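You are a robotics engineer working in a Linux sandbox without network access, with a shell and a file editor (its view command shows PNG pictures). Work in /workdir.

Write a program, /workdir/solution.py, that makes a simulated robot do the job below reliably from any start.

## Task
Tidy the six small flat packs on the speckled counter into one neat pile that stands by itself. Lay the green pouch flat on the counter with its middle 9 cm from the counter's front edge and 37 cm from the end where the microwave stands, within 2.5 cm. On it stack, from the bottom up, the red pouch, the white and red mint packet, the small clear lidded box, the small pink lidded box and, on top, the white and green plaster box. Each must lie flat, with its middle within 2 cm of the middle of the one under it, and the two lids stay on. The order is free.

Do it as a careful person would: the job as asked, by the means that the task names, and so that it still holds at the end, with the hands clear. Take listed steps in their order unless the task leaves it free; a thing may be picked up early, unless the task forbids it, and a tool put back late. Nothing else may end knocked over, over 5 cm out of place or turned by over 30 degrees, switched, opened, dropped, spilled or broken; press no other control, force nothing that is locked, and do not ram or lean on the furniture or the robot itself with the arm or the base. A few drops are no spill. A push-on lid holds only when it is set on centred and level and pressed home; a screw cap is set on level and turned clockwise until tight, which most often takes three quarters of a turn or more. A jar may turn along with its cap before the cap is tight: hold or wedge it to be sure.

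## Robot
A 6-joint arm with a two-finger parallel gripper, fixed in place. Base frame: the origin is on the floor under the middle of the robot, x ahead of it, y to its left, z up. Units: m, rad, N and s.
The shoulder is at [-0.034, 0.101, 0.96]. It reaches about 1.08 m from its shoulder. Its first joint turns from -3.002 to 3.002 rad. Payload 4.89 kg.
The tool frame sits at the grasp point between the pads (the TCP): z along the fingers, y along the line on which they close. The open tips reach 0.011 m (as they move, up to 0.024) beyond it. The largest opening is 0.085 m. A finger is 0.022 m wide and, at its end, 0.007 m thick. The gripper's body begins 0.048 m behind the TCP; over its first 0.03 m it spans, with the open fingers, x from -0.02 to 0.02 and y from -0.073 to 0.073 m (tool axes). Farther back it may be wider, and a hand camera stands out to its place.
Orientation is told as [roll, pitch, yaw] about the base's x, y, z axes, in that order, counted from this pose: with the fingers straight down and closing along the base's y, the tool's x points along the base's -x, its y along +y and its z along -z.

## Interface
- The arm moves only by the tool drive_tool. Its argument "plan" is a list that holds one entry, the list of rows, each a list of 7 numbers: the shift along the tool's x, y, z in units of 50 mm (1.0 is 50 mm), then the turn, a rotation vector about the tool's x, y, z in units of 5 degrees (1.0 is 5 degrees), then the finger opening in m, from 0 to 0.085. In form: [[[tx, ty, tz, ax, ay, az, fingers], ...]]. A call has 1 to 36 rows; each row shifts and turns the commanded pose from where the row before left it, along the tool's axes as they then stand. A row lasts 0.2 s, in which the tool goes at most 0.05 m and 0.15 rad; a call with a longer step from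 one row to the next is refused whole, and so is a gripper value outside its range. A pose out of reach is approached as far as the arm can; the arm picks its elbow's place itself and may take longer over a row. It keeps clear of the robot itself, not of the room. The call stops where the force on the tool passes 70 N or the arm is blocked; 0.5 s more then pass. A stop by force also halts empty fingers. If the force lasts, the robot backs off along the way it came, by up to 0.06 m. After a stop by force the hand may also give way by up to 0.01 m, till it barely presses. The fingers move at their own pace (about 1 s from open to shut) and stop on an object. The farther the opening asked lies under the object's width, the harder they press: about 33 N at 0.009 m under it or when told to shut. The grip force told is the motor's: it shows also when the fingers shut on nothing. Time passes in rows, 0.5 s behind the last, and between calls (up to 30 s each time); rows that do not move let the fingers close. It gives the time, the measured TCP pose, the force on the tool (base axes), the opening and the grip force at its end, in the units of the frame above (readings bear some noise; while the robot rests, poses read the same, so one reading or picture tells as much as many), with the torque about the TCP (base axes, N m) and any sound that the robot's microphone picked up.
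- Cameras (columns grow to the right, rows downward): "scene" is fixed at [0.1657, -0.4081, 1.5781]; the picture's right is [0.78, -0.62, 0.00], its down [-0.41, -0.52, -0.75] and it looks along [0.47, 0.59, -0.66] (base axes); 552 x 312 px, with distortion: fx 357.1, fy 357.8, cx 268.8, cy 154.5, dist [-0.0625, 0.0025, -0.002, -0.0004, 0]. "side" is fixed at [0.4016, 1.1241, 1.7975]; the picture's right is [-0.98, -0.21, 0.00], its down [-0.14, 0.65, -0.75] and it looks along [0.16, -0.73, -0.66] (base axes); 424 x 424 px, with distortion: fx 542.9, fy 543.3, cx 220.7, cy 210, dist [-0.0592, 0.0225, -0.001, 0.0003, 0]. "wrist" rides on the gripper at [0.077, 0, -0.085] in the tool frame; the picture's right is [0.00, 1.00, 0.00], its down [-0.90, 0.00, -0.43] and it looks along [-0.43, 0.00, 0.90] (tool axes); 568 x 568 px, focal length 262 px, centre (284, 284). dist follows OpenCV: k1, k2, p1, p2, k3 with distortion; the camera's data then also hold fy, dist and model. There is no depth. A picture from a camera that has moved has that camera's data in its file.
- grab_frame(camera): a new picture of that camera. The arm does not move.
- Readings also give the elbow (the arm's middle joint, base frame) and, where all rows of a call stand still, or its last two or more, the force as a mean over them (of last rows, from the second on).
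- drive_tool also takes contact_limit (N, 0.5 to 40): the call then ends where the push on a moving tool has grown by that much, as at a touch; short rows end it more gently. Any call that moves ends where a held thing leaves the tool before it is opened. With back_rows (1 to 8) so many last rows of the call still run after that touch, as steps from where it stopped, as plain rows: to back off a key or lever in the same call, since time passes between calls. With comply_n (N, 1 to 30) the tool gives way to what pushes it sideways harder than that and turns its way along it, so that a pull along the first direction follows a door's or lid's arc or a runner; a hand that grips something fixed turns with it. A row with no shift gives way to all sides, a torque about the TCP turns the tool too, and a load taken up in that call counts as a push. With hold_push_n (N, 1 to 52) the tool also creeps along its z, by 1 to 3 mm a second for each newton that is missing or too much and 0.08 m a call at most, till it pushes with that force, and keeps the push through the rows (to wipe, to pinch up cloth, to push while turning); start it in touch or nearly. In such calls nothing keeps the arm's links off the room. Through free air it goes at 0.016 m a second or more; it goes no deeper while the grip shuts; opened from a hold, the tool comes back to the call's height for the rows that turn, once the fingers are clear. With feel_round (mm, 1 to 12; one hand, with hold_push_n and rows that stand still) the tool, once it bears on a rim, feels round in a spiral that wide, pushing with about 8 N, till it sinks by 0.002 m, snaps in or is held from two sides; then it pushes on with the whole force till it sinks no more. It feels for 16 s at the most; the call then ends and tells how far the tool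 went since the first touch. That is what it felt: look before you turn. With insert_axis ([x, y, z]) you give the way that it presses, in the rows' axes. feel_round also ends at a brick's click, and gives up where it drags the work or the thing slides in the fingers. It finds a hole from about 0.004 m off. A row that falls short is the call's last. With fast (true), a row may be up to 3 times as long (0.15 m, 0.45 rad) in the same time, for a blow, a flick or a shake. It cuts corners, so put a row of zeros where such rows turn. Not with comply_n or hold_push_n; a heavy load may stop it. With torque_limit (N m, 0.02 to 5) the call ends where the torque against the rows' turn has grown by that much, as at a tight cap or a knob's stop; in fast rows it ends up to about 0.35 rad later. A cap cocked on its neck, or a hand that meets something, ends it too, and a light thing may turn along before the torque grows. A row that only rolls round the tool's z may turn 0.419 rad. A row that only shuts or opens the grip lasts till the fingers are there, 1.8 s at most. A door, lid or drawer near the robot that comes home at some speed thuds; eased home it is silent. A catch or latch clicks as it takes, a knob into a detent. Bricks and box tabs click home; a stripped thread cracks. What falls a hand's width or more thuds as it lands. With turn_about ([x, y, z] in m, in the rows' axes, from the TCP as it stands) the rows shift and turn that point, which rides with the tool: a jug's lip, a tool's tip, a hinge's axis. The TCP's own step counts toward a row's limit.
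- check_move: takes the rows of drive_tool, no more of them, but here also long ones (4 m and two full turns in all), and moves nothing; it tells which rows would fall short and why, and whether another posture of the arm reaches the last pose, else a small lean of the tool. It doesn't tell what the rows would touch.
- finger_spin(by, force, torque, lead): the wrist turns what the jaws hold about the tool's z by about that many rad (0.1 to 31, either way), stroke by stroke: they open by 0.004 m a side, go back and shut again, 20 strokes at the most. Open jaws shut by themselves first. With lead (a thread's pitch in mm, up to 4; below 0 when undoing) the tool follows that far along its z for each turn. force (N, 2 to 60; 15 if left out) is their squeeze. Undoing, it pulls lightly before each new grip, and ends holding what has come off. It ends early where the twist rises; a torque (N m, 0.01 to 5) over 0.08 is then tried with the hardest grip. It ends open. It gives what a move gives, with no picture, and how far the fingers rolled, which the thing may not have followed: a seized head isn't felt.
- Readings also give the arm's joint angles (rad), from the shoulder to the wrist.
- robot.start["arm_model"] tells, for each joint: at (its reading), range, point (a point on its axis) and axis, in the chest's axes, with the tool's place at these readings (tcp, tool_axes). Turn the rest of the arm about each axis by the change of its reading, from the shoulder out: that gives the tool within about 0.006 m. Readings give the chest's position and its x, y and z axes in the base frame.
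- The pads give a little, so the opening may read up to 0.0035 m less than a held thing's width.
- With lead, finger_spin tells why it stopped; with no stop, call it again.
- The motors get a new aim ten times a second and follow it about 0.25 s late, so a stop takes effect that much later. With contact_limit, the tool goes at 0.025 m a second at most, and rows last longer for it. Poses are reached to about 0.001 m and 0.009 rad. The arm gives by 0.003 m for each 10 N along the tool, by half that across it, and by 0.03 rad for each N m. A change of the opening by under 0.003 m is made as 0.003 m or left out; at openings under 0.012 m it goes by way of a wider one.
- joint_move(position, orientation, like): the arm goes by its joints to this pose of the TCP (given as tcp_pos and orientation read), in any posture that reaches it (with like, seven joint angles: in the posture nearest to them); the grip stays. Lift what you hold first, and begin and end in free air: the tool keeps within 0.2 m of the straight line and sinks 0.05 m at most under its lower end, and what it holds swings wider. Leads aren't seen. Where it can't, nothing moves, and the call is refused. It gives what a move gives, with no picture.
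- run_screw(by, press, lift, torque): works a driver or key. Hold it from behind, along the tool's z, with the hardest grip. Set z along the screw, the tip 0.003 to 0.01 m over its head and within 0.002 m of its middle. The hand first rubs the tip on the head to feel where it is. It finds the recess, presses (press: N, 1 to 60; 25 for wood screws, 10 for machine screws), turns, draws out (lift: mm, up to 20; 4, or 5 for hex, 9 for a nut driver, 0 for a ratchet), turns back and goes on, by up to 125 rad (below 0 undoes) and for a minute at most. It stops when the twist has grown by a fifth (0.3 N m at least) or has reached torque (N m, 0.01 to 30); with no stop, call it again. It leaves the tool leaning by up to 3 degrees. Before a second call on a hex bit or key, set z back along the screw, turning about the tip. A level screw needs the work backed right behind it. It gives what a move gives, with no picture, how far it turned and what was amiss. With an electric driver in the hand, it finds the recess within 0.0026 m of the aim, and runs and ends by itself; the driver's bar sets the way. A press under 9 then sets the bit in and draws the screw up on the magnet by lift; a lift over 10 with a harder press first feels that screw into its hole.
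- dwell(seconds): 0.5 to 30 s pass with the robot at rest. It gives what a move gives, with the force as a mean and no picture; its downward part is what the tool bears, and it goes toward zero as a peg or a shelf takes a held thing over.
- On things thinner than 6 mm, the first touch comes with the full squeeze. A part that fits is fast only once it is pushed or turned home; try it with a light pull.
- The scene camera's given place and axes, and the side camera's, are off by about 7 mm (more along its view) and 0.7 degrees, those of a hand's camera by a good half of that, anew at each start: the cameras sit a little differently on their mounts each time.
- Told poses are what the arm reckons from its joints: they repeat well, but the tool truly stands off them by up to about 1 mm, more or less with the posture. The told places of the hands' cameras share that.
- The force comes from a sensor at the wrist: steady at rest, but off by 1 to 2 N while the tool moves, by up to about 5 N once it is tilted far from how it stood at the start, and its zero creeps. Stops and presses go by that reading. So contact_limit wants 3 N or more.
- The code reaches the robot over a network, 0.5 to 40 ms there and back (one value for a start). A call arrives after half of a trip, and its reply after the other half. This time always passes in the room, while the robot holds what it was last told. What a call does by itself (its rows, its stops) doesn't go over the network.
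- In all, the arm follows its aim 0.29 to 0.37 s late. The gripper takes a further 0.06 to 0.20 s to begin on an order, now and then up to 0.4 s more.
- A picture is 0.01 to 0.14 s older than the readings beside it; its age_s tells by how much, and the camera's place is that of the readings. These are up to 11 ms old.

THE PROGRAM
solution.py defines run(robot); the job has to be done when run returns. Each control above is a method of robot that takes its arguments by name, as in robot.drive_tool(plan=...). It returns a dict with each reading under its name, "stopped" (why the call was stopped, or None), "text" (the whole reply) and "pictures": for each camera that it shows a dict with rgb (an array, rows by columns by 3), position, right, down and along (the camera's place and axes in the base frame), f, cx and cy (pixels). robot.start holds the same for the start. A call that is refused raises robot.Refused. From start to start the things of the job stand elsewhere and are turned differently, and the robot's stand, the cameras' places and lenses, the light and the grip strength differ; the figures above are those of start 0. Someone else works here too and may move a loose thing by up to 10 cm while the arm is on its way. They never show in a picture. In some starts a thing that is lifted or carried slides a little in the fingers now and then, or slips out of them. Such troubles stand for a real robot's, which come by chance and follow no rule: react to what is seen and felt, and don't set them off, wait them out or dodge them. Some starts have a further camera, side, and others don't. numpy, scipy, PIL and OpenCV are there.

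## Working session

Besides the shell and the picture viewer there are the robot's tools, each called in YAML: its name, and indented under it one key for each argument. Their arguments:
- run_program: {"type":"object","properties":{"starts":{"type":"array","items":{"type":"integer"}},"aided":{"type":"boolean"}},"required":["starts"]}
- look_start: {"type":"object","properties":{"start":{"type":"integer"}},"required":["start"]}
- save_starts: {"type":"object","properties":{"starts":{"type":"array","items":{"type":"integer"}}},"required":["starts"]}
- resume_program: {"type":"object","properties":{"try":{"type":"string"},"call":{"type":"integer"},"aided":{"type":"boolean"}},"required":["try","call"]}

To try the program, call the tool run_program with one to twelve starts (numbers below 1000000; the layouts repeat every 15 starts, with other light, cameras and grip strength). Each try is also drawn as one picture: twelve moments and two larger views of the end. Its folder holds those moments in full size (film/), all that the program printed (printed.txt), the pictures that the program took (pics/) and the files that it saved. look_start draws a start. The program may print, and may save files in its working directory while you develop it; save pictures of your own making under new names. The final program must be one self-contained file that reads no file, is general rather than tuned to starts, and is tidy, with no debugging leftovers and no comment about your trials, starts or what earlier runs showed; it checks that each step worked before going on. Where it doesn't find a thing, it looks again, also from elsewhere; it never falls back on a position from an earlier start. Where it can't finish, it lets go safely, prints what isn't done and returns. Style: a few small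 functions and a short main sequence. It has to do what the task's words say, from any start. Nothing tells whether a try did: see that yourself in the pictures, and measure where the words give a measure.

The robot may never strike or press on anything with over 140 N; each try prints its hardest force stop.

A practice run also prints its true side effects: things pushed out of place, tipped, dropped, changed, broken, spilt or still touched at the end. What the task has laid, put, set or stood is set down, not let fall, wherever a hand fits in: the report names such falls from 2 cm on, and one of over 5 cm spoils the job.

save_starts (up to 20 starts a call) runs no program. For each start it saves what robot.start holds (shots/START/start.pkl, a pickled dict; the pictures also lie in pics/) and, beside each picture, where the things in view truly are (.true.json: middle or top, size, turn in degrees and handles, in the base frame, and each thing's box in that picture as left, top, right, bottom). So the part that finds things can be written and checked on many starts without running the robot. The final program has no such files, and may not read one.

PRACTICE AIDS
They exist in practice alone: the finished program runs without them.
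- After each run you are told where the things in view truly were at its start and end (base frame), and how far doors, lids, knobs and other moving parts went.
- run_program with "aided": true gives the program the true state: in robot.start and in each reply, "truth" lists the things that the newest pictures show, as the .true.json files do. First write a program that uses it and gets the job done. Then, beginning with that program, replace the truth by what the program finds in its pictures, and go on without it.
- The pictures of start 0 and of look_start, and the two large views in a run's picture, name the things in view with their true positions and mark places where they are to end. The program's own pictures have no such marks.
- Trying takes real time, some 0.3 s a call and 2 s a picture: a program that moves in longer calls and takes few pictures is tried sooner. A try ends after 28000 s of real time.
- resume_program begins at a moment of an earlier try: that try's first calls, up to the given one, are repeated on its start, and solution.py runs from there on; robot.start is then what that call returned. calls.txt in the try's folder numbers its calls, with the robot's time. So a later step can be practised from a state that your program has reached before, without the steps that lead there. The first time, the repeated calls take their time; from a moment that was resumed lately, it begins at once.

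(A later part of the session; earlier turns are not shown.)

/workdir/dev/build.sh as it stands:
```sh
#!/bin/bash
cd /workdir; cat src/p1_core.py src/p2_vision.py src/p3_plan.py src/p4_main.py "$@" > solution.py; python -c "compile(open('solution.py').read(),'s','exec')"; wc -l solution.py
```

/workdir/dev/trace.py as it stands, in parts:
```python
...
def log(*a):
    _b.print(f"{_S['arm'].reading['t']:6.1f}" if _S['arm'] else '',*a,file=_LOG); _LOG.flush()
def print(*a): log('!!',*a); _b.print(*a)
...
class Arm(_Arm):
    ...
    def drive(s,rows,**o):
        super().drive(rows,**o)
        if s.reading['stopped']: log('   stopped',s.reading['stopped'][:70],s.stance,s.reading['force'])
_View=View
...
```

run_program:
  starts: [235,220,100,13]
  aided: true

```text
start 235: the program ran to its end; ended at 609 s after 407 calls; force stops 0; side effects: none; picture: runs/028_start235/film.png
truly, at the start (base frame, m): kelp pouch middle [0.48, 0.72, 0.853], turned -180.0 degrees; chilli pouch middle [0.515, 0.59, 0.853], turned -180.0 degrees; mint packet middle [0.498, 0.253, 0.854], turned 90.0 degrees; food box middle [0.47, 0.13, 0.864], turned -180.0 degrees; food box middle [0.47, 0.0, 0.861], turned -180.0 degrees; food box lid middle [0.47, 0.13, 0.882], turned -180.0 degrees; plaster box middle [0.65, 0.237, 0.859], turned -28.0 degrees; food box lid middle [0.47, 0.0, 0.876], turned -180.0 degrees; air fryer timer dial middle [0.666, 0.015, 1.08], turned to 0.0 degrees (shut 0.0, open 270.0); air fryer temperature dial middle [0.666, 0.105, 1.08], turned to 0.0 degrees (shut 0.0, open 270.0); air fryer basket middle [0.735, 0.06, 0.938], slid to 0.0 (shut 0.0, open 0.195); toaster lever middle [0.559, -0.185, 0.976], slid to -0.0 (shut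 0.0, open 0.076); toaster middle [0.59, -0.185, 0.945], turned -90.0 degrees; microwave time dial middle [0.571, 0.342, 1.007], turned to -0.0 degrees (shut 0.0, open 330.0); microwave start button middle [0.58, 0.32, 0.899], slid to -0.0 (shut 0.0, open 0.002); counter third drawer middle [0.595, 0.05, 0.724], slid to 0.0 (shut 0.0, open 0.37)
truly, at the end (base frame, m): kelp pouch middle [0.48, 0.431, 0.853], turned -90.0 degrees; kitchen counter top [0.488, -0.4, 0.85], turned -90.0 degrees; chilli pouch middle [0.481, 0.43, 0.86], turned 90.0 degrees; mint packet middle [0.479, 0.43, 0.868], turned 91.0 degrees; food box middle [0.478, 0.43, 0.886], turned -180.0 degrees; food box middle [0.479, 0.431, 0.919], turned 180.0 degrees; food box lid middle [0.478, 0.43, 0.904], turned -180.0 degrees; plaster box middle [0.478, 0.429, 0.947], turned -91.0 degrees; food box lid middle [0.479, 0.431, 0.934], turned 180.0 degrees; microwave time dial middle [0.571, 0.342, 1.007], turned to -0.0 degrees (shut 0.0, open 330.0); microwave stop button middle [0.58, 0.364, 0.899], slid to -0.0 (shut 0.0, open 0.002); microwave door middle [0.596, 0.586, 1.001], turned to 0.0 degrees (shut 0.0, open 100.0); microwave start button middle [0.58, 0.32, 0.899], slid to -0.0 (shut 0.0, open 0.002); counter second drawer middle [0.595, 0.35, 0.724], slid to 0.0 (shut 0.0, open 0.37); microwave turntable middle [0.776, 0.578, 0.898], turned to 0.0 degrees (shut 0.0, open 90.0); air fryer temperature dial middle [0.666, 0.105, 1.08], turned to 0.0 degrees (shut 0.0, open 270.0)
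truly, parts that move: air fryer timer dial turns from 0 (shut) to 270 (open) degrees: 0 at the start, 0 to 0 on the way, 0 at the end; air fryer temperature dial turns from 0 (shut) to 270 (open) degrees: 0 at the start, 0 to 0 on the way, 0 at the end; air fryer basket slides from 0 (shut) to 195 (open) mm: 0 at the start, 0 to 0 on the way, 0 at the end; toaster lever slides from 0 (shut) to 76 (open) mm: -0 at the start, -0 to -0 on the way, -0 at the end; microwave time dial turns from 0 (shut) to 330 (open) degrees: -0 at the start, -0 to -0 on the way, -0 at the end; microwave start button slides from 0 (shut) to 2 (open) mm: -0 at the start, -0 to -0 on the way, -0 at the end; counter third drawer slides from 0 (shut) to 370 (open) mm: 0 at the start, 0 to 0 on the way, 0 at the end; microwave stop button slides from 0 (shut) to 2 (open) mm: -0 at the start, -0 to -0 on the way, -0 at the end
Looking again: the red pouch slipped out of the fingers
The pile is complete.

start 220: the program ran to its end; ended at 574 s after 375 calls; force stops 0; side effects: none; picture: runs/028_start220/film.png
truly, at the start (base frame, m): kelp pouch middle [0.48, 0.72, 0.853], turned -180.0 degrees; kitchen counter top [0.488, -0.4, 0.85], turned -90.0 degrees; chilli pouch middle [0.515, 0.59, 0.853], turned -180.0 degrees; mint packet middle [0.498, 0.253, 0.854], turned 90.0 degrees; food box middle [0.47, 0.13, 0.864], turned -180.0 degrees; food box middle [0.47, 0.0, 0.861], turned -180.0 degrees; food box lid middle [0.47, 0.13, 0.882], turned -180.0 degrees; plaster box middle [0.65, 0.237, 0.859], turned -28.0 degrees; food box lid middle [0.47, 0.0, 0.876], turned -180.0 degrees; air fryer timer dial middle [0.666, 0.015, 1.08], turned to 0.0 degrees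 (shut 0.0, open 270.0); air fryer temperature dial middle [0.666, 0.105, 1.08], turned to 0.0 degrees (shut 0.0, open 270.0); toaster lever middle [0.559, -0.185, 0.976], slid to -0.0 (shut 0.0, open 0.076); toaster middle [0.59, -0.185, 0.945], turned -90.0 degrees; air fryer basket middle [0.735, 0.06, 0.938], slid to 0.0 (shut 0.0, open 0.195); toaster cancel button middle [0.453, -0.155, 0.888], slid to -0.0 (shut 0.0, open 0.002); toaster browning dial middle [0.45, -0.215, 0.888], turned to 100.0 degrees (shut 0.0, open 250.0)
truly, at the end (base frame, m): kelp pouch middle [0.478, 0.431, 0.853], turned -90.0 degrees; kitchen counter top [0.488, -0.4, 0.85], turned -90.0 degrees; chilli pouch middle [0.48, 0.43, 0.86], turned -90.0 degrees; mint packet middle [0.479, 0.43, 0.868], turned 89.0 degrees; food box middle [0.478, 0.43, 0.886], turned -180.0 degrees; food box middle [0.479, 0.431, 0.919], turned -180.0 degrees; food box lid middle [0.478, 0.43, 0.904], turned -180.0 degrees; plaster box middle [0.477, 0.43, 0.947], turned -90.0 degrees; food box lid middle [0.479, 0.431, 0.934], turned -180.0 degrees; microwave time dial middle [0.571, 0.342, 1.007], turned to -0.0 degrees (shut 0.0, open 330.0); microwave stop button middle [0.58, 0.364, 0.899], slid to -0.0 (shut 0.0, open 0.002); microwave door middle [0.596, 0.586, 1.001], turned to 0.0 degrees (shut 0.0, open 100.0); microwave start button middle [0.58, 0.32, 0.899], slid to -0.0 (shut 0.0, open 0.002); counter second drawer middle [0.595, 0.35, 0.724], slid to 0.0 (shut 0.0, open 0.37); microwave turntable middle [0.776, 0.578, 0.898], turned to 0.0 degrees (shut 0.0, open 90.0); air fryer temperature dial middle [0.666, 0.105, 1.08], turned to 0.0 degrees (shut 0.0, open 270.0)
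truly, parts that move: air fryer timer dial turns from 0 (shut) to 270 (open) degrees: 0 at the start, 0 to 0 on the way, 0 at the end; air fryer temperature dial turns from 0 (shut) to 270 (open) degrees: 0 at the start, 0 to 0 on the way, 0 at the end; toaster lever slides from 0 (shut) to 76 (open) mm: -0 at the start, -0 to -0 on the way, -0 at the end; air fryer basket slides from 0 (shut) to 195 (open) mm: 0 at the start, 0 to 0 on the way, 0 at the end; toaster cancel button slides from 0 (shut) to 2 (open) mm: -0 at the start, -0 to -0 on the way, -0 at the end; toaster browning dial turns from 0 (shut) to 250 (open) degrees: 100 at the start, 100 to 100 on the way, 100 at the end; microwave time dial turns from 0 (shut) to 330 (open) degrees: -0 at the start, -0 to -0 on the way, -0 at the end; microwave start button slides from 0 (shut) to 2 (open) mm: -0 at the start, -0 to -0 on the way, -0 at the end
The pile is complete.

start 100: the program ran to its end; ended at 567 s after 374 calls; force stops 0; side effects: none; picture: runs/028_start100/film.png
truly, at the start (base frame, m): kelp pouch middle [0.48, 0.72, 0.853], turned 180.0 degrees; kitchen counter top [0.488, -0.4, 0.85], turned -90.0 degrees; chilli pouch middle [0.515, 0.59, 0.853], turned 180.0 degrees; mint packet middle [0.498, 0.253, 0.854], turned 90.0 degrees; food box middle [0.47, 0.13, 0.864], turned 180.0 degrees; food box middle [0.47, 0.0, 0.861], turned 180.0 degrees; food box lid middle [0.47, 0.13, 0.882], turned 180.0 degrees; plaster box middle [0.65, 0.237, 0.859], turned -28.0 degrees; food box lid middle [0.47, 0.0, 0.876], turned 180.0 degrees; microwave time dial middle [0.571, 0.341, 1.007], turned to -0.0 degrees (shut 0.0, open 330.0); microwave start button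 middle [0.58, 0.319, 0.899], slid to -0.0 (shut 0.0, open 0.002); microwave stop button middle [0.58, 0.363, 0.899], slid to -0.0 (shut 0.0, open 0.002); air fryer temperature dial middle [0.666, 0.105, 1.08], turned to 0.0 degrees (shut 0.0, open 270.0); air fryer timer dial middle [0.666, 0.015, 1.08], turned to 0.0 degrees (shut 0.0, open 270.0); air fryer basket middle [0.735, 0.06, 0.938], slid to 0.0 (shut 0.0, open 0.195); microwave door middle [0.596, 0.586, 1.001], turned to 0.0 degrees (shut 0.0, open 100.0)
truly, at the end (base frame, m): kelp pouch middle [0.478, 0.43, 0.853], turned -90.0 degrees; kitchen counter top [0.488, -0.4, 0.85], turned -90.0 degrees; chilli pouch middle [0.478, 0.43, 0.86], turned -90.0 degrees; mint packet middle [0.479, 0.43, 0.868], turned 89.0 degrees; food box middle [0.479, 0.43, 0.886], turned -180.0 degrees; food box middle [0.48, 0.43, 0.919], turned 180.0 degrees; food box lid middle [0.479, 0.43, 0.904], turned -180.0 degrees; plaster box middle [0.48, 0.431, 0.947], turned -90.0 degrees; food box lid middle [0.48, 0.43, 0.934], turned 180.0 degrees; microwave time dial middle [0.571, 0.341, 1.007], turned to -0.0 degrees (shut 0.0, open 330.0); microwave stop button middle [0.58, 0.363, 0.899], slid to -0.0 (shut 0.0, open 0.002); microwave door middle [0.596, 0.586, 1.001], turned to 0.0 degrees (shut 0.0, open 100.0); microwave start button middle [0.58, 0.319, 0.899], slid to -0.0 (shut 0.0, open 0.002); counter second drawer middle [0.595, 0.35, 0.724], slid to 0.0 (shut 0.0, open 0.37); microwave turntable middle [0.777, 0.577, 0.898], turned to 0.0 degrees (shut 0.0, open 90.0); air fryer temperature dial middle [0.666, 0.105, 1.08], turned to 0.0 degrees (shut 0.0, open 270.0)
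truly, parts that move: microwave time dial turns from 0 (shut) to 330 (open) degrees: -0 at the start, -0 to -0 on the way, -0 at the end; microwave start button slides from 0 (shut) to 2 (open) mm: -0 at the start, -0 to -0 on the way, -0 at the end; microwave stop button slides from 0 (shut) to 2 (open) mm: -0 at the start, -0 to -0 on the way, -0 at the end; air fryer temperature dial turns from 0 (shut) to 270 (open) degrees: 0 at the start, 0 to 0 on the way, 0 at the end; air fryer timer dial turns from 0 (shut) to 270 (open) degrees: 0 at the start, 0 to 0 on the way, 0 at the end; air fryer basket slides from 0 (shut) to 195 (open) mm: 0 at the start, 0 to 0 on the way, 0 at the end; microwave door turns from 0 (shut) to 100 (open) degrees: 0 at the start, 0 to 0 on the way, 0 at the end; counter second drawer slides from 0 (shut) to 370 (open) mm: 0 at the start, 0 to 0 on the way, 0 at the end
The pile is complete.

start 13: the program ran to its end; ended at 510 s after 334 calls; force stops 0; side effects: none; picture: runs/028_start13/film.png
truly, at the start (base frame, m): kelp pouch middle [0.697, 0.475, 0.853], turned -180.0 degrees; kitchen counter top [0.688, -0.65, 0.85], turned -90.0 degrees; chilli pouch middle [0.679, 0.342, 0.853], turned -180.0 degrees; mint packet middle [0.636, 0.018, 0.854], turned 90.0 degrees; food box middle [0.67, -0.12, 0.864], turned -180.0 degrees; food box middle [0.67, -0.25, 0.861], turned -180.0 degrees; food box lid middle [0.67, -0.12, 0.882], turned -180.0 degrees; plaster box middle [0.829, -0.021, 0.859], turned 180.0 degrees; food box lid middle [0.67, -0.25, 0.876], turned -180.0 degrees; toaster cancel button middle [0.653, -0.405, 0.888], slid to -0.0 (shut 0.0, open 0.002); toaster lever middle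 [0.759, -0.435, 0.976], slid to -0.0 (shut 0.0, open 0.076); air fryer timer dial middle [0.866, -0.235, 1.08], turned to 0.0 degrees (shut 0.0, open 270.0); air fryer temperature dial middle [0.866, -0.145, 1.08], turned to 0.0 degrees (shut 0.0, open 270.0); toaster browning dial middle [0.65, -0.465, 0.888], turned to 100.0 degrees (shut 0.0, open 250.0); toaster middle [0.79, -0.435, 0.945], turned -90.0 degrees; microwave time dial middle [0.771, 0.092, 1.007], turned to -0.0 degrees (shut 0.0, open 330.0)
truly, at the end (base frame, m): kelp pouch middle [0.68, 0.184, 0.853], turned -91.0 degrees; chilli pouch middle [0.681, 0.18, 0.86], turned -90.0 degrees; mint packet middle [0.678, 0.18, 0.868], turned 91.0 degrees; food box middle [0.679, 0.18, 0.886], turned 180.0 degrees; food box middle [0.679, 0.18, 0.919], turned 180.0 degrees; food box lid middle [0.679, 0.18, 0.904], turned 180.0 degrees; plaster box middle [0.68, 0.18, 0.947], turned 88.0 degrees; food box lid middle [0.679, 0.18, 0.934], turned 180.0 degrees; microwave time dial middle [0.771, 0.092, 1.007], turned to -0.0 degrees (shut 0.0, open 330.0); microwave stop button middle [0.78, 0.114, 0.899], slid to -0.0 (shut 0.0, open 0.002); microwave door middle [0.796, 0.336, 1.001], turned to 0.0 degrees (shut 0.0, open 100.0); microwave start button middle [0.78, 0.07, 0.899], slid to -0.0 (shut 0.0, open 0.002); counter second drawer middle [0.795, 0.1, 0.724], slid to 0.0 (shut 0.0, open 0.37); microwave turntable middle [0.976, 0.328, 0.898], turned to 0.0 degrees (shut 0.0, open 90.0); air fryer temperature dial middle [0.866, -0.145, 1.08], turned to 0.0 degrees (shut 0.0, open 270.0); counter first drawer middle [0.795, 0.4, 0.724], slid to 0.0 (shut 0.0, open 0.37)
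truly, parts that move: toaster cancel button slides from 0 (shut) to 2 (open) mm: -0 at the start, -0 to -0 on the way, -0 at the end; toaster lever slides from 0 (shut) to 76 (open) mm: -0 at the start, -0 to -0 on the way, -0 at the end; air fryer timer dial turns from 0 (shut) to 270 (open) degrees: 0 at the start, 0 to 0 on the way, 0 at the end; air fryer temperature dial turns from 0 (shut) to 270 (open) degrees: 0 at the start, 0 to 0 on the way, 0 at the end; toaster browning dial turns from 0 (shut) to 250 (open) degrees: 100 at the start, 100 to 100 on the way, 100 at the end; microwave time dial turns from 0 (shut) to 330 (open) degrees: -0 at the start, -0 to -0 on the way, -0 at the end; microwave start button slides from 0 (shut) to 2 (open) mm: -0 at the start, -0 to -0 on the way, -0 at the end; air fryer basket slides from 0 (shut) to 195 (open) mm: 0 at the start, 0 to 0 on the way, 0 at the end
Looking again: the green pouch is no longer where it was
The pile is complete.
```

```bash
cd /workdir; grep -v "^          " runs/028_start235/log.txt | cut -c1-170 | head -80
```

```text
   4.2 edges False [ 110.9 -798.9    7.6] 0.0
   7.0 edges False [   0.8 -798.5    7.6] -5.18
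  10.2 edges False [ -10.  -595.9    7.6] -5.18
  13.2 edges False [   4.8 -396.5    7.6] -0.21
  16.2 edges True [ 5.2 -8.3  7.6] -0.21
  18.1 edges True [ 5.2 -7.   7.6] -0.21
  38.4 edges True [ 2.2 -0.8  0.5] -0.04
  52.6 stock 4 
  52.6 plan green pouch Slide [ 0.0786 -0.081   0.0782  0.     10.    ] 0.05499999999999999 [-0.03  0.    0.    0.    0.  ]
  66.7 closer [  0.089  -0.08    0.    -90.   ] [0.64, 0.64]  err -1 -1 1 -0
  66.7 plan green pouch Slide [ 0.0776 -0.08    0.0782  0.     10.    ] 0.05499999999999999 [-0.03  0.    0.    0.    0.  ]
  81.6 slid True
  98.1 stock 4 
  98.1 plan green pouch Carry [  0.06    -0.0749   0.0763 -90.       5.    ] 0.085 0.075
 118.2 closer [  0.062  -0.08    0.    -90.   ] [0.68, 0.68]  err 2 -1 1 -0
 118.2 plan green pouch Carry [  0.062   -0.0739   0.0763 -90.       5.    ] 0.085 0.075
 127.6 gripped 0.0648 6.8 [-0.5, 0.4, -0.8]
 145.6 set down True [-0.3  0.5 -0.1] [-1.1, -0.9, 4.3] 0.0651
 166.0 stock 4
 166.0 plan red pouch Slide [ 0.1008 -0.21    0.0792  0.     20.    ] 0.05499999999999999 [-0.03 -0.03  0.    0.    0.  ]
 182.5 closer [  0.123  -0.21    0.    -90.   ] [0.89, 0.89]  err -2 -1 1 -0
 182.5 plan red pouch Slide [ 0.0998 -0.21    0.0792  0.     20.    ] 0.05499999999999999 [-0.03 -0.03  0.    0.    0.  ]
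 198.5 slid True
 214.0 stock 4 
 214.0 plan red pouch Carry [ 0.095  -0.2585  0.0778 90.     15.    ] 0.085 0.075
 234.4 closer [  0.097  -0.24    0.    -90.   ] [0.92, 0.92]  err 1 -2 1 -0
 234.4 plan red pouch Carry [ 0.097  -0.2585  0.0778 90.     15.    ] 0.085 0.075
 243.9 gripped 0.0648 6.7 [-0.7, 0.0, -1.1]
 252.2 !! Looking again: the red pouch slipped out of the fingers
 267.5 stock 4 
 267.5 plan red pouch Carry [ 0.0715 -0.2397  0.0778 -1.     15.    ] 0.085 0.075
 283.1 closer [ 0.089 -0.24   0.     0.   ] [0.95, 0.95]  err -1 -1 1 -0
 283.1 plan red pouch Carry [ 0.0705 -0.24    0.0778  0.     15.    ] 0.085 0.075
 292.9 gripped 0.0648 7.5 [0.1, -0.6, -0.2]
 306.3 set down True [ 0.3 -0.3 -0.4] [0.5, -0.9, 2.0] 0.0651
 323.7 stock 4 
 323.7 plan mint packet Carry [ 0.1016 -0.5462  0.0806  2.      5.    ] 0.08 0.06
 337.8 closer [ 0.109 -0.547  0.    -1.   ] [1.04, 1.04]  err 1 -1 1 -1
 337.8 plan mint packet Carry [ 0.1026 -0.5469  0.0806 -1.      5.    ] 0.08 0.06
 346.9 gripped 0.0599 18.5 [-0.8, -0.3, 0.6]
 361.9 set down True [-0.2 -0.1 -1.7] [-0.6, -0.6, 3.2] 0.0599
 381.3 stock 4 
 381.3 plan clear box Carry [ 0.074  -0.669   0.0933  0.      5.    ] 0.085 0.078
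 394.4 closer [ 0.081 -0.67   0.     0.   ] [0.76, 0.76]  err 1 -1 1 -0
 394.4 plan clear box Carry [ 0.075  -0.67    0.0933  0.      5.    ] 0.085 0.078
 404.1 gripped 0.0781 18.1 [-0.5, -0.6, -0.9]
 419.7 set down True [-0.4 -0.1 -1.1] [-0.1, 0.3, 3.5] 0.0781
 439.3 stock 4 
 439.3 plan pink box Carry [ 0.0739 -0.8     0.0889  0.      5.    ] 0.085 0.073
 451.0 closer [ 0.08  -0.799  0.     0.   ] [0.99, 0.99]  err -0 0 1 -0
 451.0 plan pink box Carry [ 0.0739 -0.799   0.0889  0.      5.    ] 0.085 0.073
 460.8 gripped 0.0729 17.1 [0.1, 0.8, -0.8]
 478.6 set down True [ 0.1  1.  -1.3] [-0.4, 0.4, 3.1] 0.0729
 498.8 stock 4 
 498.8 plan plaster box Slide [ 0.2025 -0.5839  0.0922 20.     40.    ] 0.039999999999999994 [-0.06 -0.03  0.    0.    0.  ]
 512.0 closer [ 0.258 -0.562  0.    63.   ] [0.54, 0.54]  err -2 0 1 1
 512.0 plan plaster box Slide [ 0.2005 -0.5829  0.0922 20.     40.    ] 0.039999999999999994 [-0.06 -0.03  0.    0.    0.  ]
 531.3 slid True
 544.5 stock 4 
 544.5 plan plaster box Carry [ 0.198  -0.5977  0.0806 62.      5.    ] 0.08 0.06
 560.9 closer [ 0.202 -0.592  0.    63.   ] [0.89, 0.89]  err 1 0 1 1
 560.9 plan plaster box Carry [ 0.1991 -0.5977  0.0806 63.      5.    ] 0.08 0.06
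 570.8 gripped 0.0596 12.9 [-1.0, 0.6, -0.6]
 588.8 set down True [-0.5 -0.4 -0.4] [0.2, 0.0, 3.8] 0.0596
 608.9 stock 4 
 608.9 !! The pile is complete.
```

```bash
cd /workdir; python - <<'E'
p='dev/trace.py'; s=open(p).read()
s=s.replace("""        if s.reading['stopped']: log(""","""        for k in s.reading:
            if 'leant' in k or 'touch' in k or ('hardest' in k and s.reading[k]!=_S.get(k)): _S[k]=s.reading[k]; print('CONTACT',k,s.reading[k],s.stance)
        if s.reading['stopped']: log(""")
open(p,'w').write(s)
E
dev/build.sh dev/trace.py
```

```text
994 solution.py
```

run_program:
  starts: [205,250,265,216,230,237]
  aided: true

```text
start 205: the program ran to its end; ended at 560 s after 374 calls; force stops 0; side effects: none; picture: runs/029_start205/film.png
truly, at the start (base frame, m): kelp pouch middle [0.48, 0.72, 0.853], turned 180.0 degrees; chilli pouch middle [0.515, 0.59, 0.853], turned 180.0 degrees; mint packet middle [0.498, 0.253, 0.854], turned 90.0 degrees; food box middle [0.47, 0.13, 0.864], turned 180.0 degrees; food box middle [0.47, 0.0, 0.861], turned 180.0 degrees; food box lid middle [0.47, 0.13, 0.882], turned 180.0 degrees; plaster box middle [0.65, 0.237, 0.859], turned -28.0 degrees; food box lid middle [0.47, 0.0, 0.876], turned 180.0 degrees; microwave time dial middle [0.571, 0.341, 1.007], turned to -0.0 degrees (shut 0.0, open 330.0); microwave door middle [0.596, 0.586, 1.001], turned to 0.0 degrees (shut 0.0, open 100.0); microwave stop button middle [0.58, 0.363, 0.899], slid to -0.0 (shut 0.0, open 0.002); microwave start button middle [0.58, 0.319, 0.899], slid to -0.0 (shut 0.0, open 0.002)
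truly, at the end (base frame, m): kelp pouch middle [0.481, 0.432, 0.853], turned -90.0 degrees; chilli pouch middle [0.482, 0.432, 0.86], turned -90.0 degrees; mint packet middle [0.479, 0.433, 0.868], turned 89.0 degrees; food box middle [0.479, 0.433, 0.886], turned -180.0 degrees; food box middle [0.48, 0.433, 0.919], turned 180.0 degrees; food box lid middle [0.479, 0.433, 0.904], turned -180.0 degrees; plaster box middle [0.479, 0.432, 0.947], turned -90.0 degrees; food box lid middle [0.48, 0.433, 0.934], turned 180.0 degrees; microwave time dial middle [0.571, 0.341, 1.007], turned to -0.0 degrees (shut 0.0, open 330.0); microwave stop button middle [0.58, 0.363, 0.899], slid to -0.0 (shut 0.0, open 0.002); microwave door middle [0.596, 0.586, 1.001], turned to 0.0 degrees (shut 0.0, open 100.0); microwave start button middle [0.58, 0.319, 0.899], slid to -0.0 (shut 0.0, open 0.002); counter second drawer middle [0.595, 0.35, 0.724], slid to 0.0 (shut 0.0, open 0.37); microwave turntable middle [0.777, 0.577, 0.898], turned to 0.0 degrees (shut 0.0, open 90.0); air fryer temperature dial middle [0.666, 0.105, 1.08], turned to 0.0 degrees (shut 0.0, open 270.0); counter first drawer middle [0.595, 0.65, 0.724], slid to 0.0 (shut 0.0, open 0.37)
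truly, parts that move: microwave time dial turns from 0 (shut) to 330 (open) degrees: -0 at the start, -0 to -0 on the way, -0 at the end; microwave door turns from 0 (shut) to 100 (open) degrees: 0 at the start, 0 to 0 on the way, 0 at the end; microwave stop button slides from 0 (shut) to 2 (open) mm: -0 at the start, -0 to -0 on the way, -0 at the end; microwave start button slides from 0 (shut) to 2 (open) mm: -0 at the start, -0 to -0 on the way, -0 at the end; air fryer temperature dial turns from 0 (shut) to 270 (open) degrees: 0 at the start, 0 to 0 on the way, 0 at the end; counter second drawer slides from 0 (shut) to 370 (open) mm: 0 at the start, 0 to 0 on the way, 0 at the end; microwave turntable turns from 0 (shut) to 90 (open) degrees: 0 at the start, 0 to 0 on the way, 0 at the end; counter first drawer slides from 0 (shut) to 370 (open) mm: 0 at the start, 0 to 0 on the way, 0 at the end
The pile is complete.

start 250: the program ran to its end; ended at 583 s after 366 calls; force stops 0; side effects: none; picture: runs/029_start250/film.png
truly, at the start (base frame, m): kelp pouch middle [0.48, 0.72, 0.853], turned 180.0 degrees; chilli pouch middle [0.515, 0.59, 0.853], turned 180.0 degrees; mint packet middle [0.498, 0.253, 0.854], turned 90.0 degrees; food box middle [0.47, 0.13, 0.864], turned 180.0 degrees; food box middle [0.47, 0.0, 0.861], turned 180.0 degrees; food box lid middle [0.47, 0.13, 0.882], turned 180.0 degrees; plaster box middle [0.65, 0.237, 0.859], turned -28.0 degrees; food box lid middle [0.47, 0.0, 0.876], turned 180.0 degrees; microwave door middle [0.596, 0.586, 1.001], turned to 0.0 degrees (shut 0.0, open 100.0); microwave time dial middle [0.571, 0.341, 1.007], turned to -0.0 degrees (shut 0.0, open 330.0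); microwave stop button middle [0.58, 0.363, 0.899], slid to -0.0 (shut 0.0, open 0.002); microwave start button middle [0.58, 0.319, 0.899], slid to -0.0 (shut 0.0, open 0.002)
truly, at the end (base frame, m): kelp pouch middle [0.478, 0.431, 0.853], turned -90.0 degrees; chilli pouch middle [0.476, 0.431, 0.86], turned 90.0 degrees; mint packet middle [0.478, 0.431, 0.868], turned 91.0 degrees; food box middle [0.478, 0.431, 0.886], turned 180.0 degrees; food box middle [0.478, 0.431, 0.919], turned -180.0 degrees; food box lid middle [0.478, 0.431, 0.904], turned 180.0 degrees; plaster box middle [0.478, 0.431, 0.947], turned -91.0 degrees; food box lid middle [0.478, 0.431, 0.934], turned -180.0 degrees; microwave time dial middle [0.571, 0.341, 1.007], turned to -0.0 degrees (shut 0.0, open 330.0); microwave stop button middle [0.58, 0.363, 0.899], slid to -0.0 (shut 0.0, open 0.002); microwave door middle [0.596, 0.586, 1.001], turned to 0.0 degrees (shut 0.0, open 100.0); microwave start button middle [0.58, 0.319, 0.899], slid to -0.0 (shut 0.0, open 0.002); counter second drawer middle [0.595, 0.35, 0.724], slid to 0.0 (shut 0.0, open 0.37); microwave turntable middle [0.777, 0.577, 0.898], turned to 0.0 degrees (shut 0.0, open 90.0); air fryer temperature dial middle [0.666, 0.105, 1.08], turned to 0.0 degrees (shut 0.0, open 270.0); counter first drawer middle [0.595, 0.65, 0.724], slid to 0.0 (shut 0.0, open 0.37)
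truly, parts that move: microwave door turns from 0 (shut) to 100 (open) degrees: 0 at the start, 0 to 0 on the way, 0 at the end; microwave time dial turns from 0 (shut) to 330 (open) degrees: -0 at the start, -0 to -0 on the way, -0 at the end; microwave stop button slides from 0 (shut) to 2 (open) mm: -0 at the start, -0 to -0 on the way, -0 at the end; microwave start button slides from 0 (shut) to 2 (open) mm: -0 at the start, -0 to -0 on the way, -0 at the end; microwave turntable turns from 0 (shut) to 90 (open) degrees: 0 at the start, 0 to 0 on the way, 0 at the end; counter first drawer slides from 0 (shut) to 370 (open) mm: 0 at the start, 0 to 0 on the way, 0 at the end; kimchi fridge dial turns from 0 (shut) to 90 (open) degrees: 0 at the start, 0 to 0 on the way, 0 at the end; counter second drawer slides from 0 (shut) to 370 (open) mm: 0 at the start, 0 to 0 on the way, 0 at the end
The pile is complete.

start 265: the program ran to its end; ended at 626 s after 403 calls; force stops 0; side effects: none; picture: runs/029_start265/film.png
truly, at the start (base frame, m): kelp pouch middle [0.48, 0.72, 0.853], turned -180.0 degrees; kitchen counter top [0.488, -0.4, 0.85], turned -90.0 degrees; chilli pouch middle [0.515, 0.59, 0.853], turned -180.0 degrees; mint packet middle [0.498, 0.253, 0.854], turned 90.0 degrees; food box middle [0.47, 0.13, 0.864], turned -180.0 degrees; food box middle [0.47, 0.0, 0.861], turned -180.0 degrees; food box lid middle [0.47, 0.13, 0.882], turned -180.0 degrees; plaster box middle [0.65, 0.237, 0.859], turned -28.0 degrees; food box lid middle [0.47, 0.0, 0.876], turned -180.0 degrees; air fryer temperature dial middle [0.666, 0.105, 1.08], turned to 0.0 degrees (shut 0.0, open 270.0); air fryer timer dial middle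 [0.666, 0.015, 1.08], turned to 0.0 degrees (shut 0.0, open 270.0); microwave time dial middle [0.571, 0.342, 1.007], turned to -0.0 degrees (shut 0.0, open 330.0); microwave start button middle [0.58, 0.32, 0.899], slid to -0.0 (shut 0.0, open 0.002); air fryer basket middle [0.735, 0.06, 0.938], slid to 0.0 (shut 0.0, open 0.195); microwave stop button middle [0.58, 0.364, 0.899], slid to -0.0 (shut 0.0, open 0.002); toaster lever middle [0.559, -0.185, 0.976], slid to -0.0 (shut 0.0, open 0.076)
truly, at the end (base frame, m): kelp pouch middle [0.481, 0.431, 0.853], turned -90.0 degrees; chilli pouch middle [0.478, 0.433, 0.86], turned 90.0 degrees; mint packet middle [0.478, 0.432, 0.868], turned 91.0 degrees; food box middle [0.478, 0.431, 0.886], turned -180.0 degrees; food box middle [0.479, 0.431, 0.919], turned -180.0 degrees; food box lid middle [0.478, 0.431, 0.904], turned -180.0 degrees; plaster box middle [0.479, 0.431, 0.947], turned -90.0 degrees; food box lid middle [0.479, 0.431, 0.934], turned -180.0 degrees; microwave time dial middle [0.571, 0.342, 1.007], turned to -0.0 degrees (shut 0.0, open 330.0); microwave stop button middle [0.58, 0.364, 0.899], slid to -0.0 (shut 0.0, open 0.002); microwave door middle [0.596, 0.586, 1.001], turned to 0.0 degrees (shut 0.0, open 100.0); microwave start button middle [0.58, 0.32, 0.899], slid to -0.0 (shut 0.0, open 0.002); counter second drawer middle [0.595, 0.35, 0.724], slid to 0.0 (shut 0.0, open 0.37); microwave turntable middle [0.776, 0.578, 0.898], turned to 0.0 degrees (shut 0.0, open 90.0); air fryer temperature dial middle [0.666, 0.105, 1.08], turned to 0.0 degrees (shut 0.0, open 270.0); counter first drawer middle [0.595, 0.65, 0.724], slid to 0.0 (shut 0.0, open 0.37)
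truly, parts that move: air fryer temperature dial turns from 0 (shut) to 270 (open) degrees: 0 at the start, 0 to 0 on the way, 0 at the end; air fryer timer dial turns from 0 (shut) to 270 (open) degrees: 0 at the start, 0 to 0 on the way, 0 at the end; microwave time dial turns from 0 (shut) to 330 (open) degrees: -0 at the start, -0 to -0 on the way, -0 at the end; microwave start button slides from 0 (shut) to 2 (open) mm: -0 at the start, -0 to -0 on the way, -0 at the end; air fryer basket slides from 0 (shut) to 195 (open) mm: 0 at the start, 0 to 0 on the way, 0 at the end; microwave stop button slides from 0 (shut) to 2 (open) mm: -0 at the start, -0 to -0 on the way, -0 at the end; toaster lever slides from 0 (shut) to 76 (open) mm: -0 at the start, -0 to -0 on the way, -0 at the end; toaster cancel button slides from 0 (shut) to 2 (open) mm: -0 at the start, -0 to -0 on the way, -0 at the end
Looking again: a move ended early (stopped in row 7: the held thing left the tool; the commanded pose is now the measured one)
The pile is complete.

start 216: the program ran to its end; ended at 466 s after 302 calls; force stops 0; side effects: none; picture: runs/029_start216/film.png
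truly, at the start (base frame, m): kelp pouch middle [0.634, 0.545, 0.853], turned 180.0 degrees; chilli pouch middle [0.647, 0.361, 0.853], turned 180.0 degrees; mint packet middle [0.622, 0.122, 0.854], turned 90.0 degrees; food box middle [0.62, -0.07, 0.864], turned 180.0 degrees; food box middle [0.62, -0.2, 0.861], turned 180.0 degrees; food box lid middle [0.62, -0.07, 0.882], turned 180.0 degrees; plaster box middle [0.779, -0.116, 0.859], turned 62.0 degrees; food box lid middle [0.62, -0.2, 0.876], turned 180.0 degrees; microwave door middle [0.746, 0.386, 1.001], turned to 0.0 degrees (shut 0.0, open 100.0); microwave time dial middle [0.721, 0.141, 1.007], turned to -0.0 degrees (shut 0.0, open 330.0); microwave stop button middle [0.73, 0.163, 0.899], slid to -0.0 (shut 0.0, open 0.002)
truly, at the end (base frame, m): kelp pouch middle [0.631, 0.232, 0.853], turned -90.0 degrees; chilli pouch middle [0.631, 0.232, 0.86], turned -90.0 degrees; mint packet middle [0.629, 0.231, 0.868], turned 89.0 degrees; food box middle [0.628, 0.231, 0.886], turned -180.0 degrees; food box middle [0.628, 0.231, 0.919], turned -180.0 degrees; food box lid middle [0.628, 0.231, 0.904], turned -180.0 degrees; plaster box middle [0.629, 0.231, 0.947], turned 89.0 degrees; food box lid middle [0.628, 0.231, 0.934], turned -180.0 degrees; microwave time dial middle [0.721, 0.141, 1.007], turned to -0.0 degrees (shut 0.0, open 330.0); microwave stop button middle [0.73, 0.163, 0.899], slid to -0.0 (shut 0.0, open 0.002); microwave door middle [0.746, 0.386, 1.001], turned to 0.0 degrees (shut 0.0, open 100.0); microwave start button middle [0.73, 0.119, 0.899], slid to -0.0 (shut 0.0, open 0.002); counter second drawer middle [0.745, 0.15, 0.724], slid to 0.0 (shut 0.0, open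 0.37); microwave turntable middle [0.927, 0.377, 0.898], turned to 0.0 degrees (shut 0.0, open 90.0); air fryer temperature dial middle [0.816, -0.095, 1.08], turned to 0.0 degrees (shut 0.0, open 270.0); counter first drawer middle [0.745, 0.45, 0.724], slid to 0.0 (shut 0.0, open 0.37)
truly, parts that move: microwave door turns from 0 (shut) to 100 (open) degrees: 0 at the start, 0 to 0 on the way, 0 at the end; microwave time dial turns from 0 (shut) to 330 (open) degrees: -0 at the start, -0 to -0 on the way, -0 at the end; microwave stop button slides from 0 (shut) to 2 (open) mm: -0 at the start, -0 to -0 on the way, -0 at the end; microwave start button slides from 0 (shut) to 2 (open) mm: -0 at the start, -0 to -0 on the way, -0 at the end; microwave turntable turns from 0 (shut) to 90 (open) degrees: 0 at the start, 0 to 0 on the way, 0 at the end; counter first drawer slides from 0 (shut) to 370 (open) mm: 0 at the start, 0 to 0 on the way, 0 at the end; kimchi fridge dial turns from 0 (shut) to 90 (open) degrees: 0 at the start, 0 to 0 on the way, 0 at the end; counter second drawer slides from 0 (shut) to 370 (open) mm: 0 at the start, 0 to 0 on the way, 0 at the end
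The pile is complete.

start 230: the program ran to its end; ended at 499 s after 323 calls; force stops 0; side effects: none; picture: runs/029_start230/film.png
truly, at the start (base frame, m): kelp pouch middle [0.72, 0.495, 0.853], turned -180.0 degrees; kitchen counter top [0.738, -0.65, 0.85], turned -90.0 degrees; chilli pouch middle [0.747, 0.356, 0.853], turned -180.0 degrees; mint packet middle [0.826, -0.163, 0.854], turned 90.0 degrees; food box middle [0.72, -0.12, 0.864], turned -180.0 degrees; food box middle [0.72, -0.25, 0.861], turned -180.0 degrees; food box lid middle [0.72, -0.12, 0.882], turned -180.0 degrees; plaster box middle [0.877, -0.053, 0.859], turned -27.0 degrees; food box lid middle [0.72, -0.25, 0.876], turned -180.0 degrees; air fryer timer dial middle [0.916, -0.235, 1.08], turned to 0.0 degrees (shut 0.0, open 270.0); toaster lever middle [0.809, -0.435, 0.976], slid to -0.0 (shut 0.0, open 0.076); air fryer temperature dial middle [0.916, -0.145, 1.08], turned to 0.0 degrees (shut 0.0, open 270.0); toaster browning dial middle [0.7, -0.465, 0.888], turned to 100.0 degrees (shut 0.0, open 250.0)
truly, at the end (base frame, m): kelp pouch middle [0.727, 0.18, 0.853], turned -90.0 degrees; chilli pouch middle [0.729, 0.18, 0.86], turned -90.0 degrees; mint packet middle [0.728, 0.18, 0.868], turned 90.0 degrees; food box middle [0.728, 0.181, 0.886], turned 180.0 degrees; food box middle [0.728, 0.181, 0.919], turned 180.0 degrees; food box lid middle [0.728, 0.181, 0.904], turned 180.0 degrees; plaster box middle [0.728, 0.181, 0.947], turned -91.0 degrees; food box lid middle [0.728, 0.181, 0.934], turned 180.0 degrees; microwave time dial middle [0.821, 0.092, 1.007], turned to -0.0 degrees (shut 0.0, open 330.0); microwave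 stop button middle [0.83, 0.114, 0.899], slid to -0.0 (shut 0.0, open 0.002); microwave door middle [0.846, 0.336, 1.001], turned to 0.0 degrees (shut 0.0, open 100.0); microwave start button middle [0.83, 0.07, 0.899], slid to -0.0 (shut 0.0, open 0.002); counter second drawer middle [0.845, 0.1, 0.724], slid to 0.0 (shut 0.0, open 0.37); microwave turntable middle [1.026, 0.328, 0.898], turned to 0.0 degrees (shut 0.0, open 90.0); air fryer temperature dial middle [0.916, -0.145, 1.08], turned to 0.0 degrees (shut 0.0, open 270.0); counter first drawer middle [0.845, 0.4, 0.724], slid to 0.0 (shut 0.0, open 0.37)
truly, parts that move: air fryer timer dial turns from 0 (shut) to 270 (open) degrees: 0 at the start, 0 to 0 on the way, 0 at the end; toaster lever slides from 0 (shut) to 76 (open) mm: -0 at the start, -0 to -0 on the way, -0 at the end; air fryer temperature dial turns from 0 (shut) to 270 (open) degrees: 0 at the start, 0 to 0 on the way, 0 at the end; toaster browning dial turns from 0 (shut) to 250 (open) degrees: 100 at the start, 100 to 100 on the way, 100 at the end; toaster cancel button slides from 0 (shut) to 2 (open) mm: -0 at the start, -0 to -0 on the way, -0 at the end; microwave time dial turns from 0 (shut) to 330 (open) degrees: -0 at the start, -0 to -0 on the way, -0 at the end; air fryer basket slides from 0 (shut) to 195 (open) mm: 0 at the start, 0 to 0 on the way, 0 at the end; microwave start button slides from 0 (shut) to 2 (open) mm: -0 at the start, -0 to -0 on the way, -0 at the end
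The pile is complete.

start 237: the program ran to its end; ended at 519 s after 346 calls; force stops 0; side effects: none; picture: runs/029_start237/film.png
truly, at the start (base frame, m): kelp pouch middle [0.75, 0.553, 0.853], turned -180.0 degrees; kitchen counter top [0.688, -0.6, 0.85], turned -90.0 degrees; chilli pouch middle [0.716, 0.397, 0.853], turned -180.0 degrees; mint packet middle [0.628, 0.127, 0.854], turned 90.0 degrees; food box middle [0.67, -0.07, 0.864], turned -180.0 degrees; food box middle [0.67, -0.2, 0.861], turned -180.0 degrees; food box lid middle [0.67, -0.07, 0.882], turned -180.0 degrees; plaster box middle [0.8, -0.014, 0.859], turned 143.0 degrees; food box lid middle [0.67, -0.2, 0.876], turned -180.0 degrees; air fryer temperature dial middle [0.866, -0.095, 1.08], turned to 0.0 degrees (shut 0.0, open 270.0); microwave time dial middle [0.771, 0.142, 1.007], turned to -0.0 degrees (shut 0.0, open 330.0); air fryer timer dial middle [0.866, -0.185, 1.08], turned to 0.0 degrees (shut 0.0, open 270.0); microwave start button middle [0.78, 0.12, 0.899], slid to -0.0 (shut 0.0, open 0.002); microwave stop button middle [0.78, 0.164, 0.899], slid to -0.0 (shut 0.0, open 0.002); toaster cancel button middle [0.653, -0.355, 0.888], slid to -0.0 (shut 0.0, open 0.002); air fryer basket middle [0.936, -0.14, 0.938], slid to 0.0 (shut 0.0, open 0.195)
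truly, at the end (base frame, m): kelp pouch middle [0.678, 0.232, 0.853], turned -90.0 degrees; kitchen counter top [0.688, -0.6, 0.85], turned -90.0 degrees; chilli pouch middle [0.681, 0.232, 0.86], turned -90.0 degrees; mint packet middle [0.678, 0.232, 0.868], turned 91.0 degrees; food box middle [0.679, 0.232, 0.886], turned -180.0 degrees; food box middle [0.677, 0.232, 0.919], turned 180.0 degrees; food box lid middle [0.679, 0.232, 0.904], turned -180.0 degrees; plaster box middle [0.678, 0.231, 0.947], turned 90.0 degrees; food box lid middle [0.677, 0.232, 0.934], turned 180.0 degrees; microwave time dial middle [0.771, 0.142, 1.007], turned to -0.0 degrees (shut 0.0, open 330.0); microwave stop button middle [0.78, 0.164, 0.899], slid to -0.0 (shut 0.0, open 0.002); microwave door middle [0.796, 0.386, 1.001], turned to 0.0 degrees (shut 0.0, open 100.0); microwave start button middle [0.78, 0.12, 0.899], slid to -0.0 (shut 0.0, open 0.002); counter second drawer middle [0.795, 0.15, 0.724], slid to 0.0 (shut 0.0, open 0.37); microwave turntable middle [0.976, 0.378, 0.898], turned to 0.0 degrees (shut 0.0, open 90.0); air fryer temperature dial middle [0.866, -0.095, 1.08], turned to 0.0 degrees (shut 0.0, open 270.0)
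truly, parts that move: air fryer temperature dial turns from 0 (shut) to 270 (open) degrees: 0 at the start, 0 to 0 on the way, 0 at the end; microwave time dial turns from 0 (shut) to 330 (open) degrees: -0 at the start, -0 to -0 on the way, -0 at the end; air fryer timer dial turns from 0 (shut) to 270 (open) degrees: 0 at the start, 0 to 0 on the way, 0 at the end; microwave start button slides from 0 (shut) to 2 (open) mm: -0 at the start, -0 to -0 on the way, -0 at the end; microwave stop button slides from 0 (shut) to 2 (open) mm: -0 at the start, -0 to -0 on the way, -0 at the end; toaster cancel button slides from 0 (shut) to 2 (open) mm: -0 at the start, -0 to -0 on the way, -0 at the end; air fryer basket slides from 0 (shut) to 195 (open) mm: 0 at the start, 0 to 0 on the way, 0 at the end; toaster lever slides from 0 (shut) to 76 (open) mm: -0 at the start, -0 to -0 on the way, -0 at the end
The pile is complete.
```

```bash
cd /workdir; grep -B6 -A8 '!! Looking' runs/029_start265/log.txt | cut -c1-170; grep -c BAD runs/029*/log.txt; dev/build.sh; cp solution.py dev/good3.py; python -m pyflakes solution.py 2>&1 | head; awk 'length>115' solution.py | wc -l; grep -n "truth\|open(\|pickle" solution.py
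```

```text
          green pouch  [  0.059  -0.082   0.    -90.   ] [0.79, -0.42, -0.2, -0.2, -0.35, 0.25] err -0 -1 1 0
 100.2 plan green pouch Carry [  0.059   -0.0759   0.0763 -90.       5.    ] 0.085 0.075
 120.9 closer [  0.061  -0.08    0.    -90.   ] [0.73, 0.73]  err 2 1 1 0
 120.9 plan green pouch Carry [  0.061   -0.0739   0.0763 -90.       5.    ] 0.085 0.075
 130.8 gripped 0.0644 6.7 [0.2, -0.2, -0.3]
 142.1    stopped stopped in row 7: the held thing left the tool; the commanded pose is  [ 0.0882 -0.3699  0.0347  0.      5.    ] [0.2, 0.6, -0.4]
 144.8 !! Looking again: a move ended early (stopped in row 7: the held thing left the tool; the commanded pose is now the measured one)
 162.5 stock 4 
          green pouch  [ 0.087 -0.357  0.     0.   ] [0.88, -0.42, -0.2, -0.19, -0.35, -0.14] err -0 1 1 0
 162.5 plan green pouch Carry [ 0.0809 -0.357   0.0763  0.      5.    ] 0.085 0.075
 178.9 closer [ 0.087 -0.357  0.     0.   ] [0.68, 0.68]  err -0 1 1 0
 178.9 plan green pouch Carry [ 0.0809 -0.357   0.0763  0.      5.    ] 0.085 0.075
 188.8 gripped 0.0644 7.4 [0.4, 0.0, 0.0]
 201.5 set down True [ 0.2 -0.   0.2] [0.0, 0.1, 3.0] 0.0647
 222.1 stock 4
runs/029_start205/log.txt:0
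runs/029_start216/log.txt:0
runs/029_start230/log.txt:0
runs/029_start237/log.txt:0
runs/029_start250/log.txt:0
runs/029_start265/log.txt:0
923 solution.py
python3.13: No module named pyflakes
0
```

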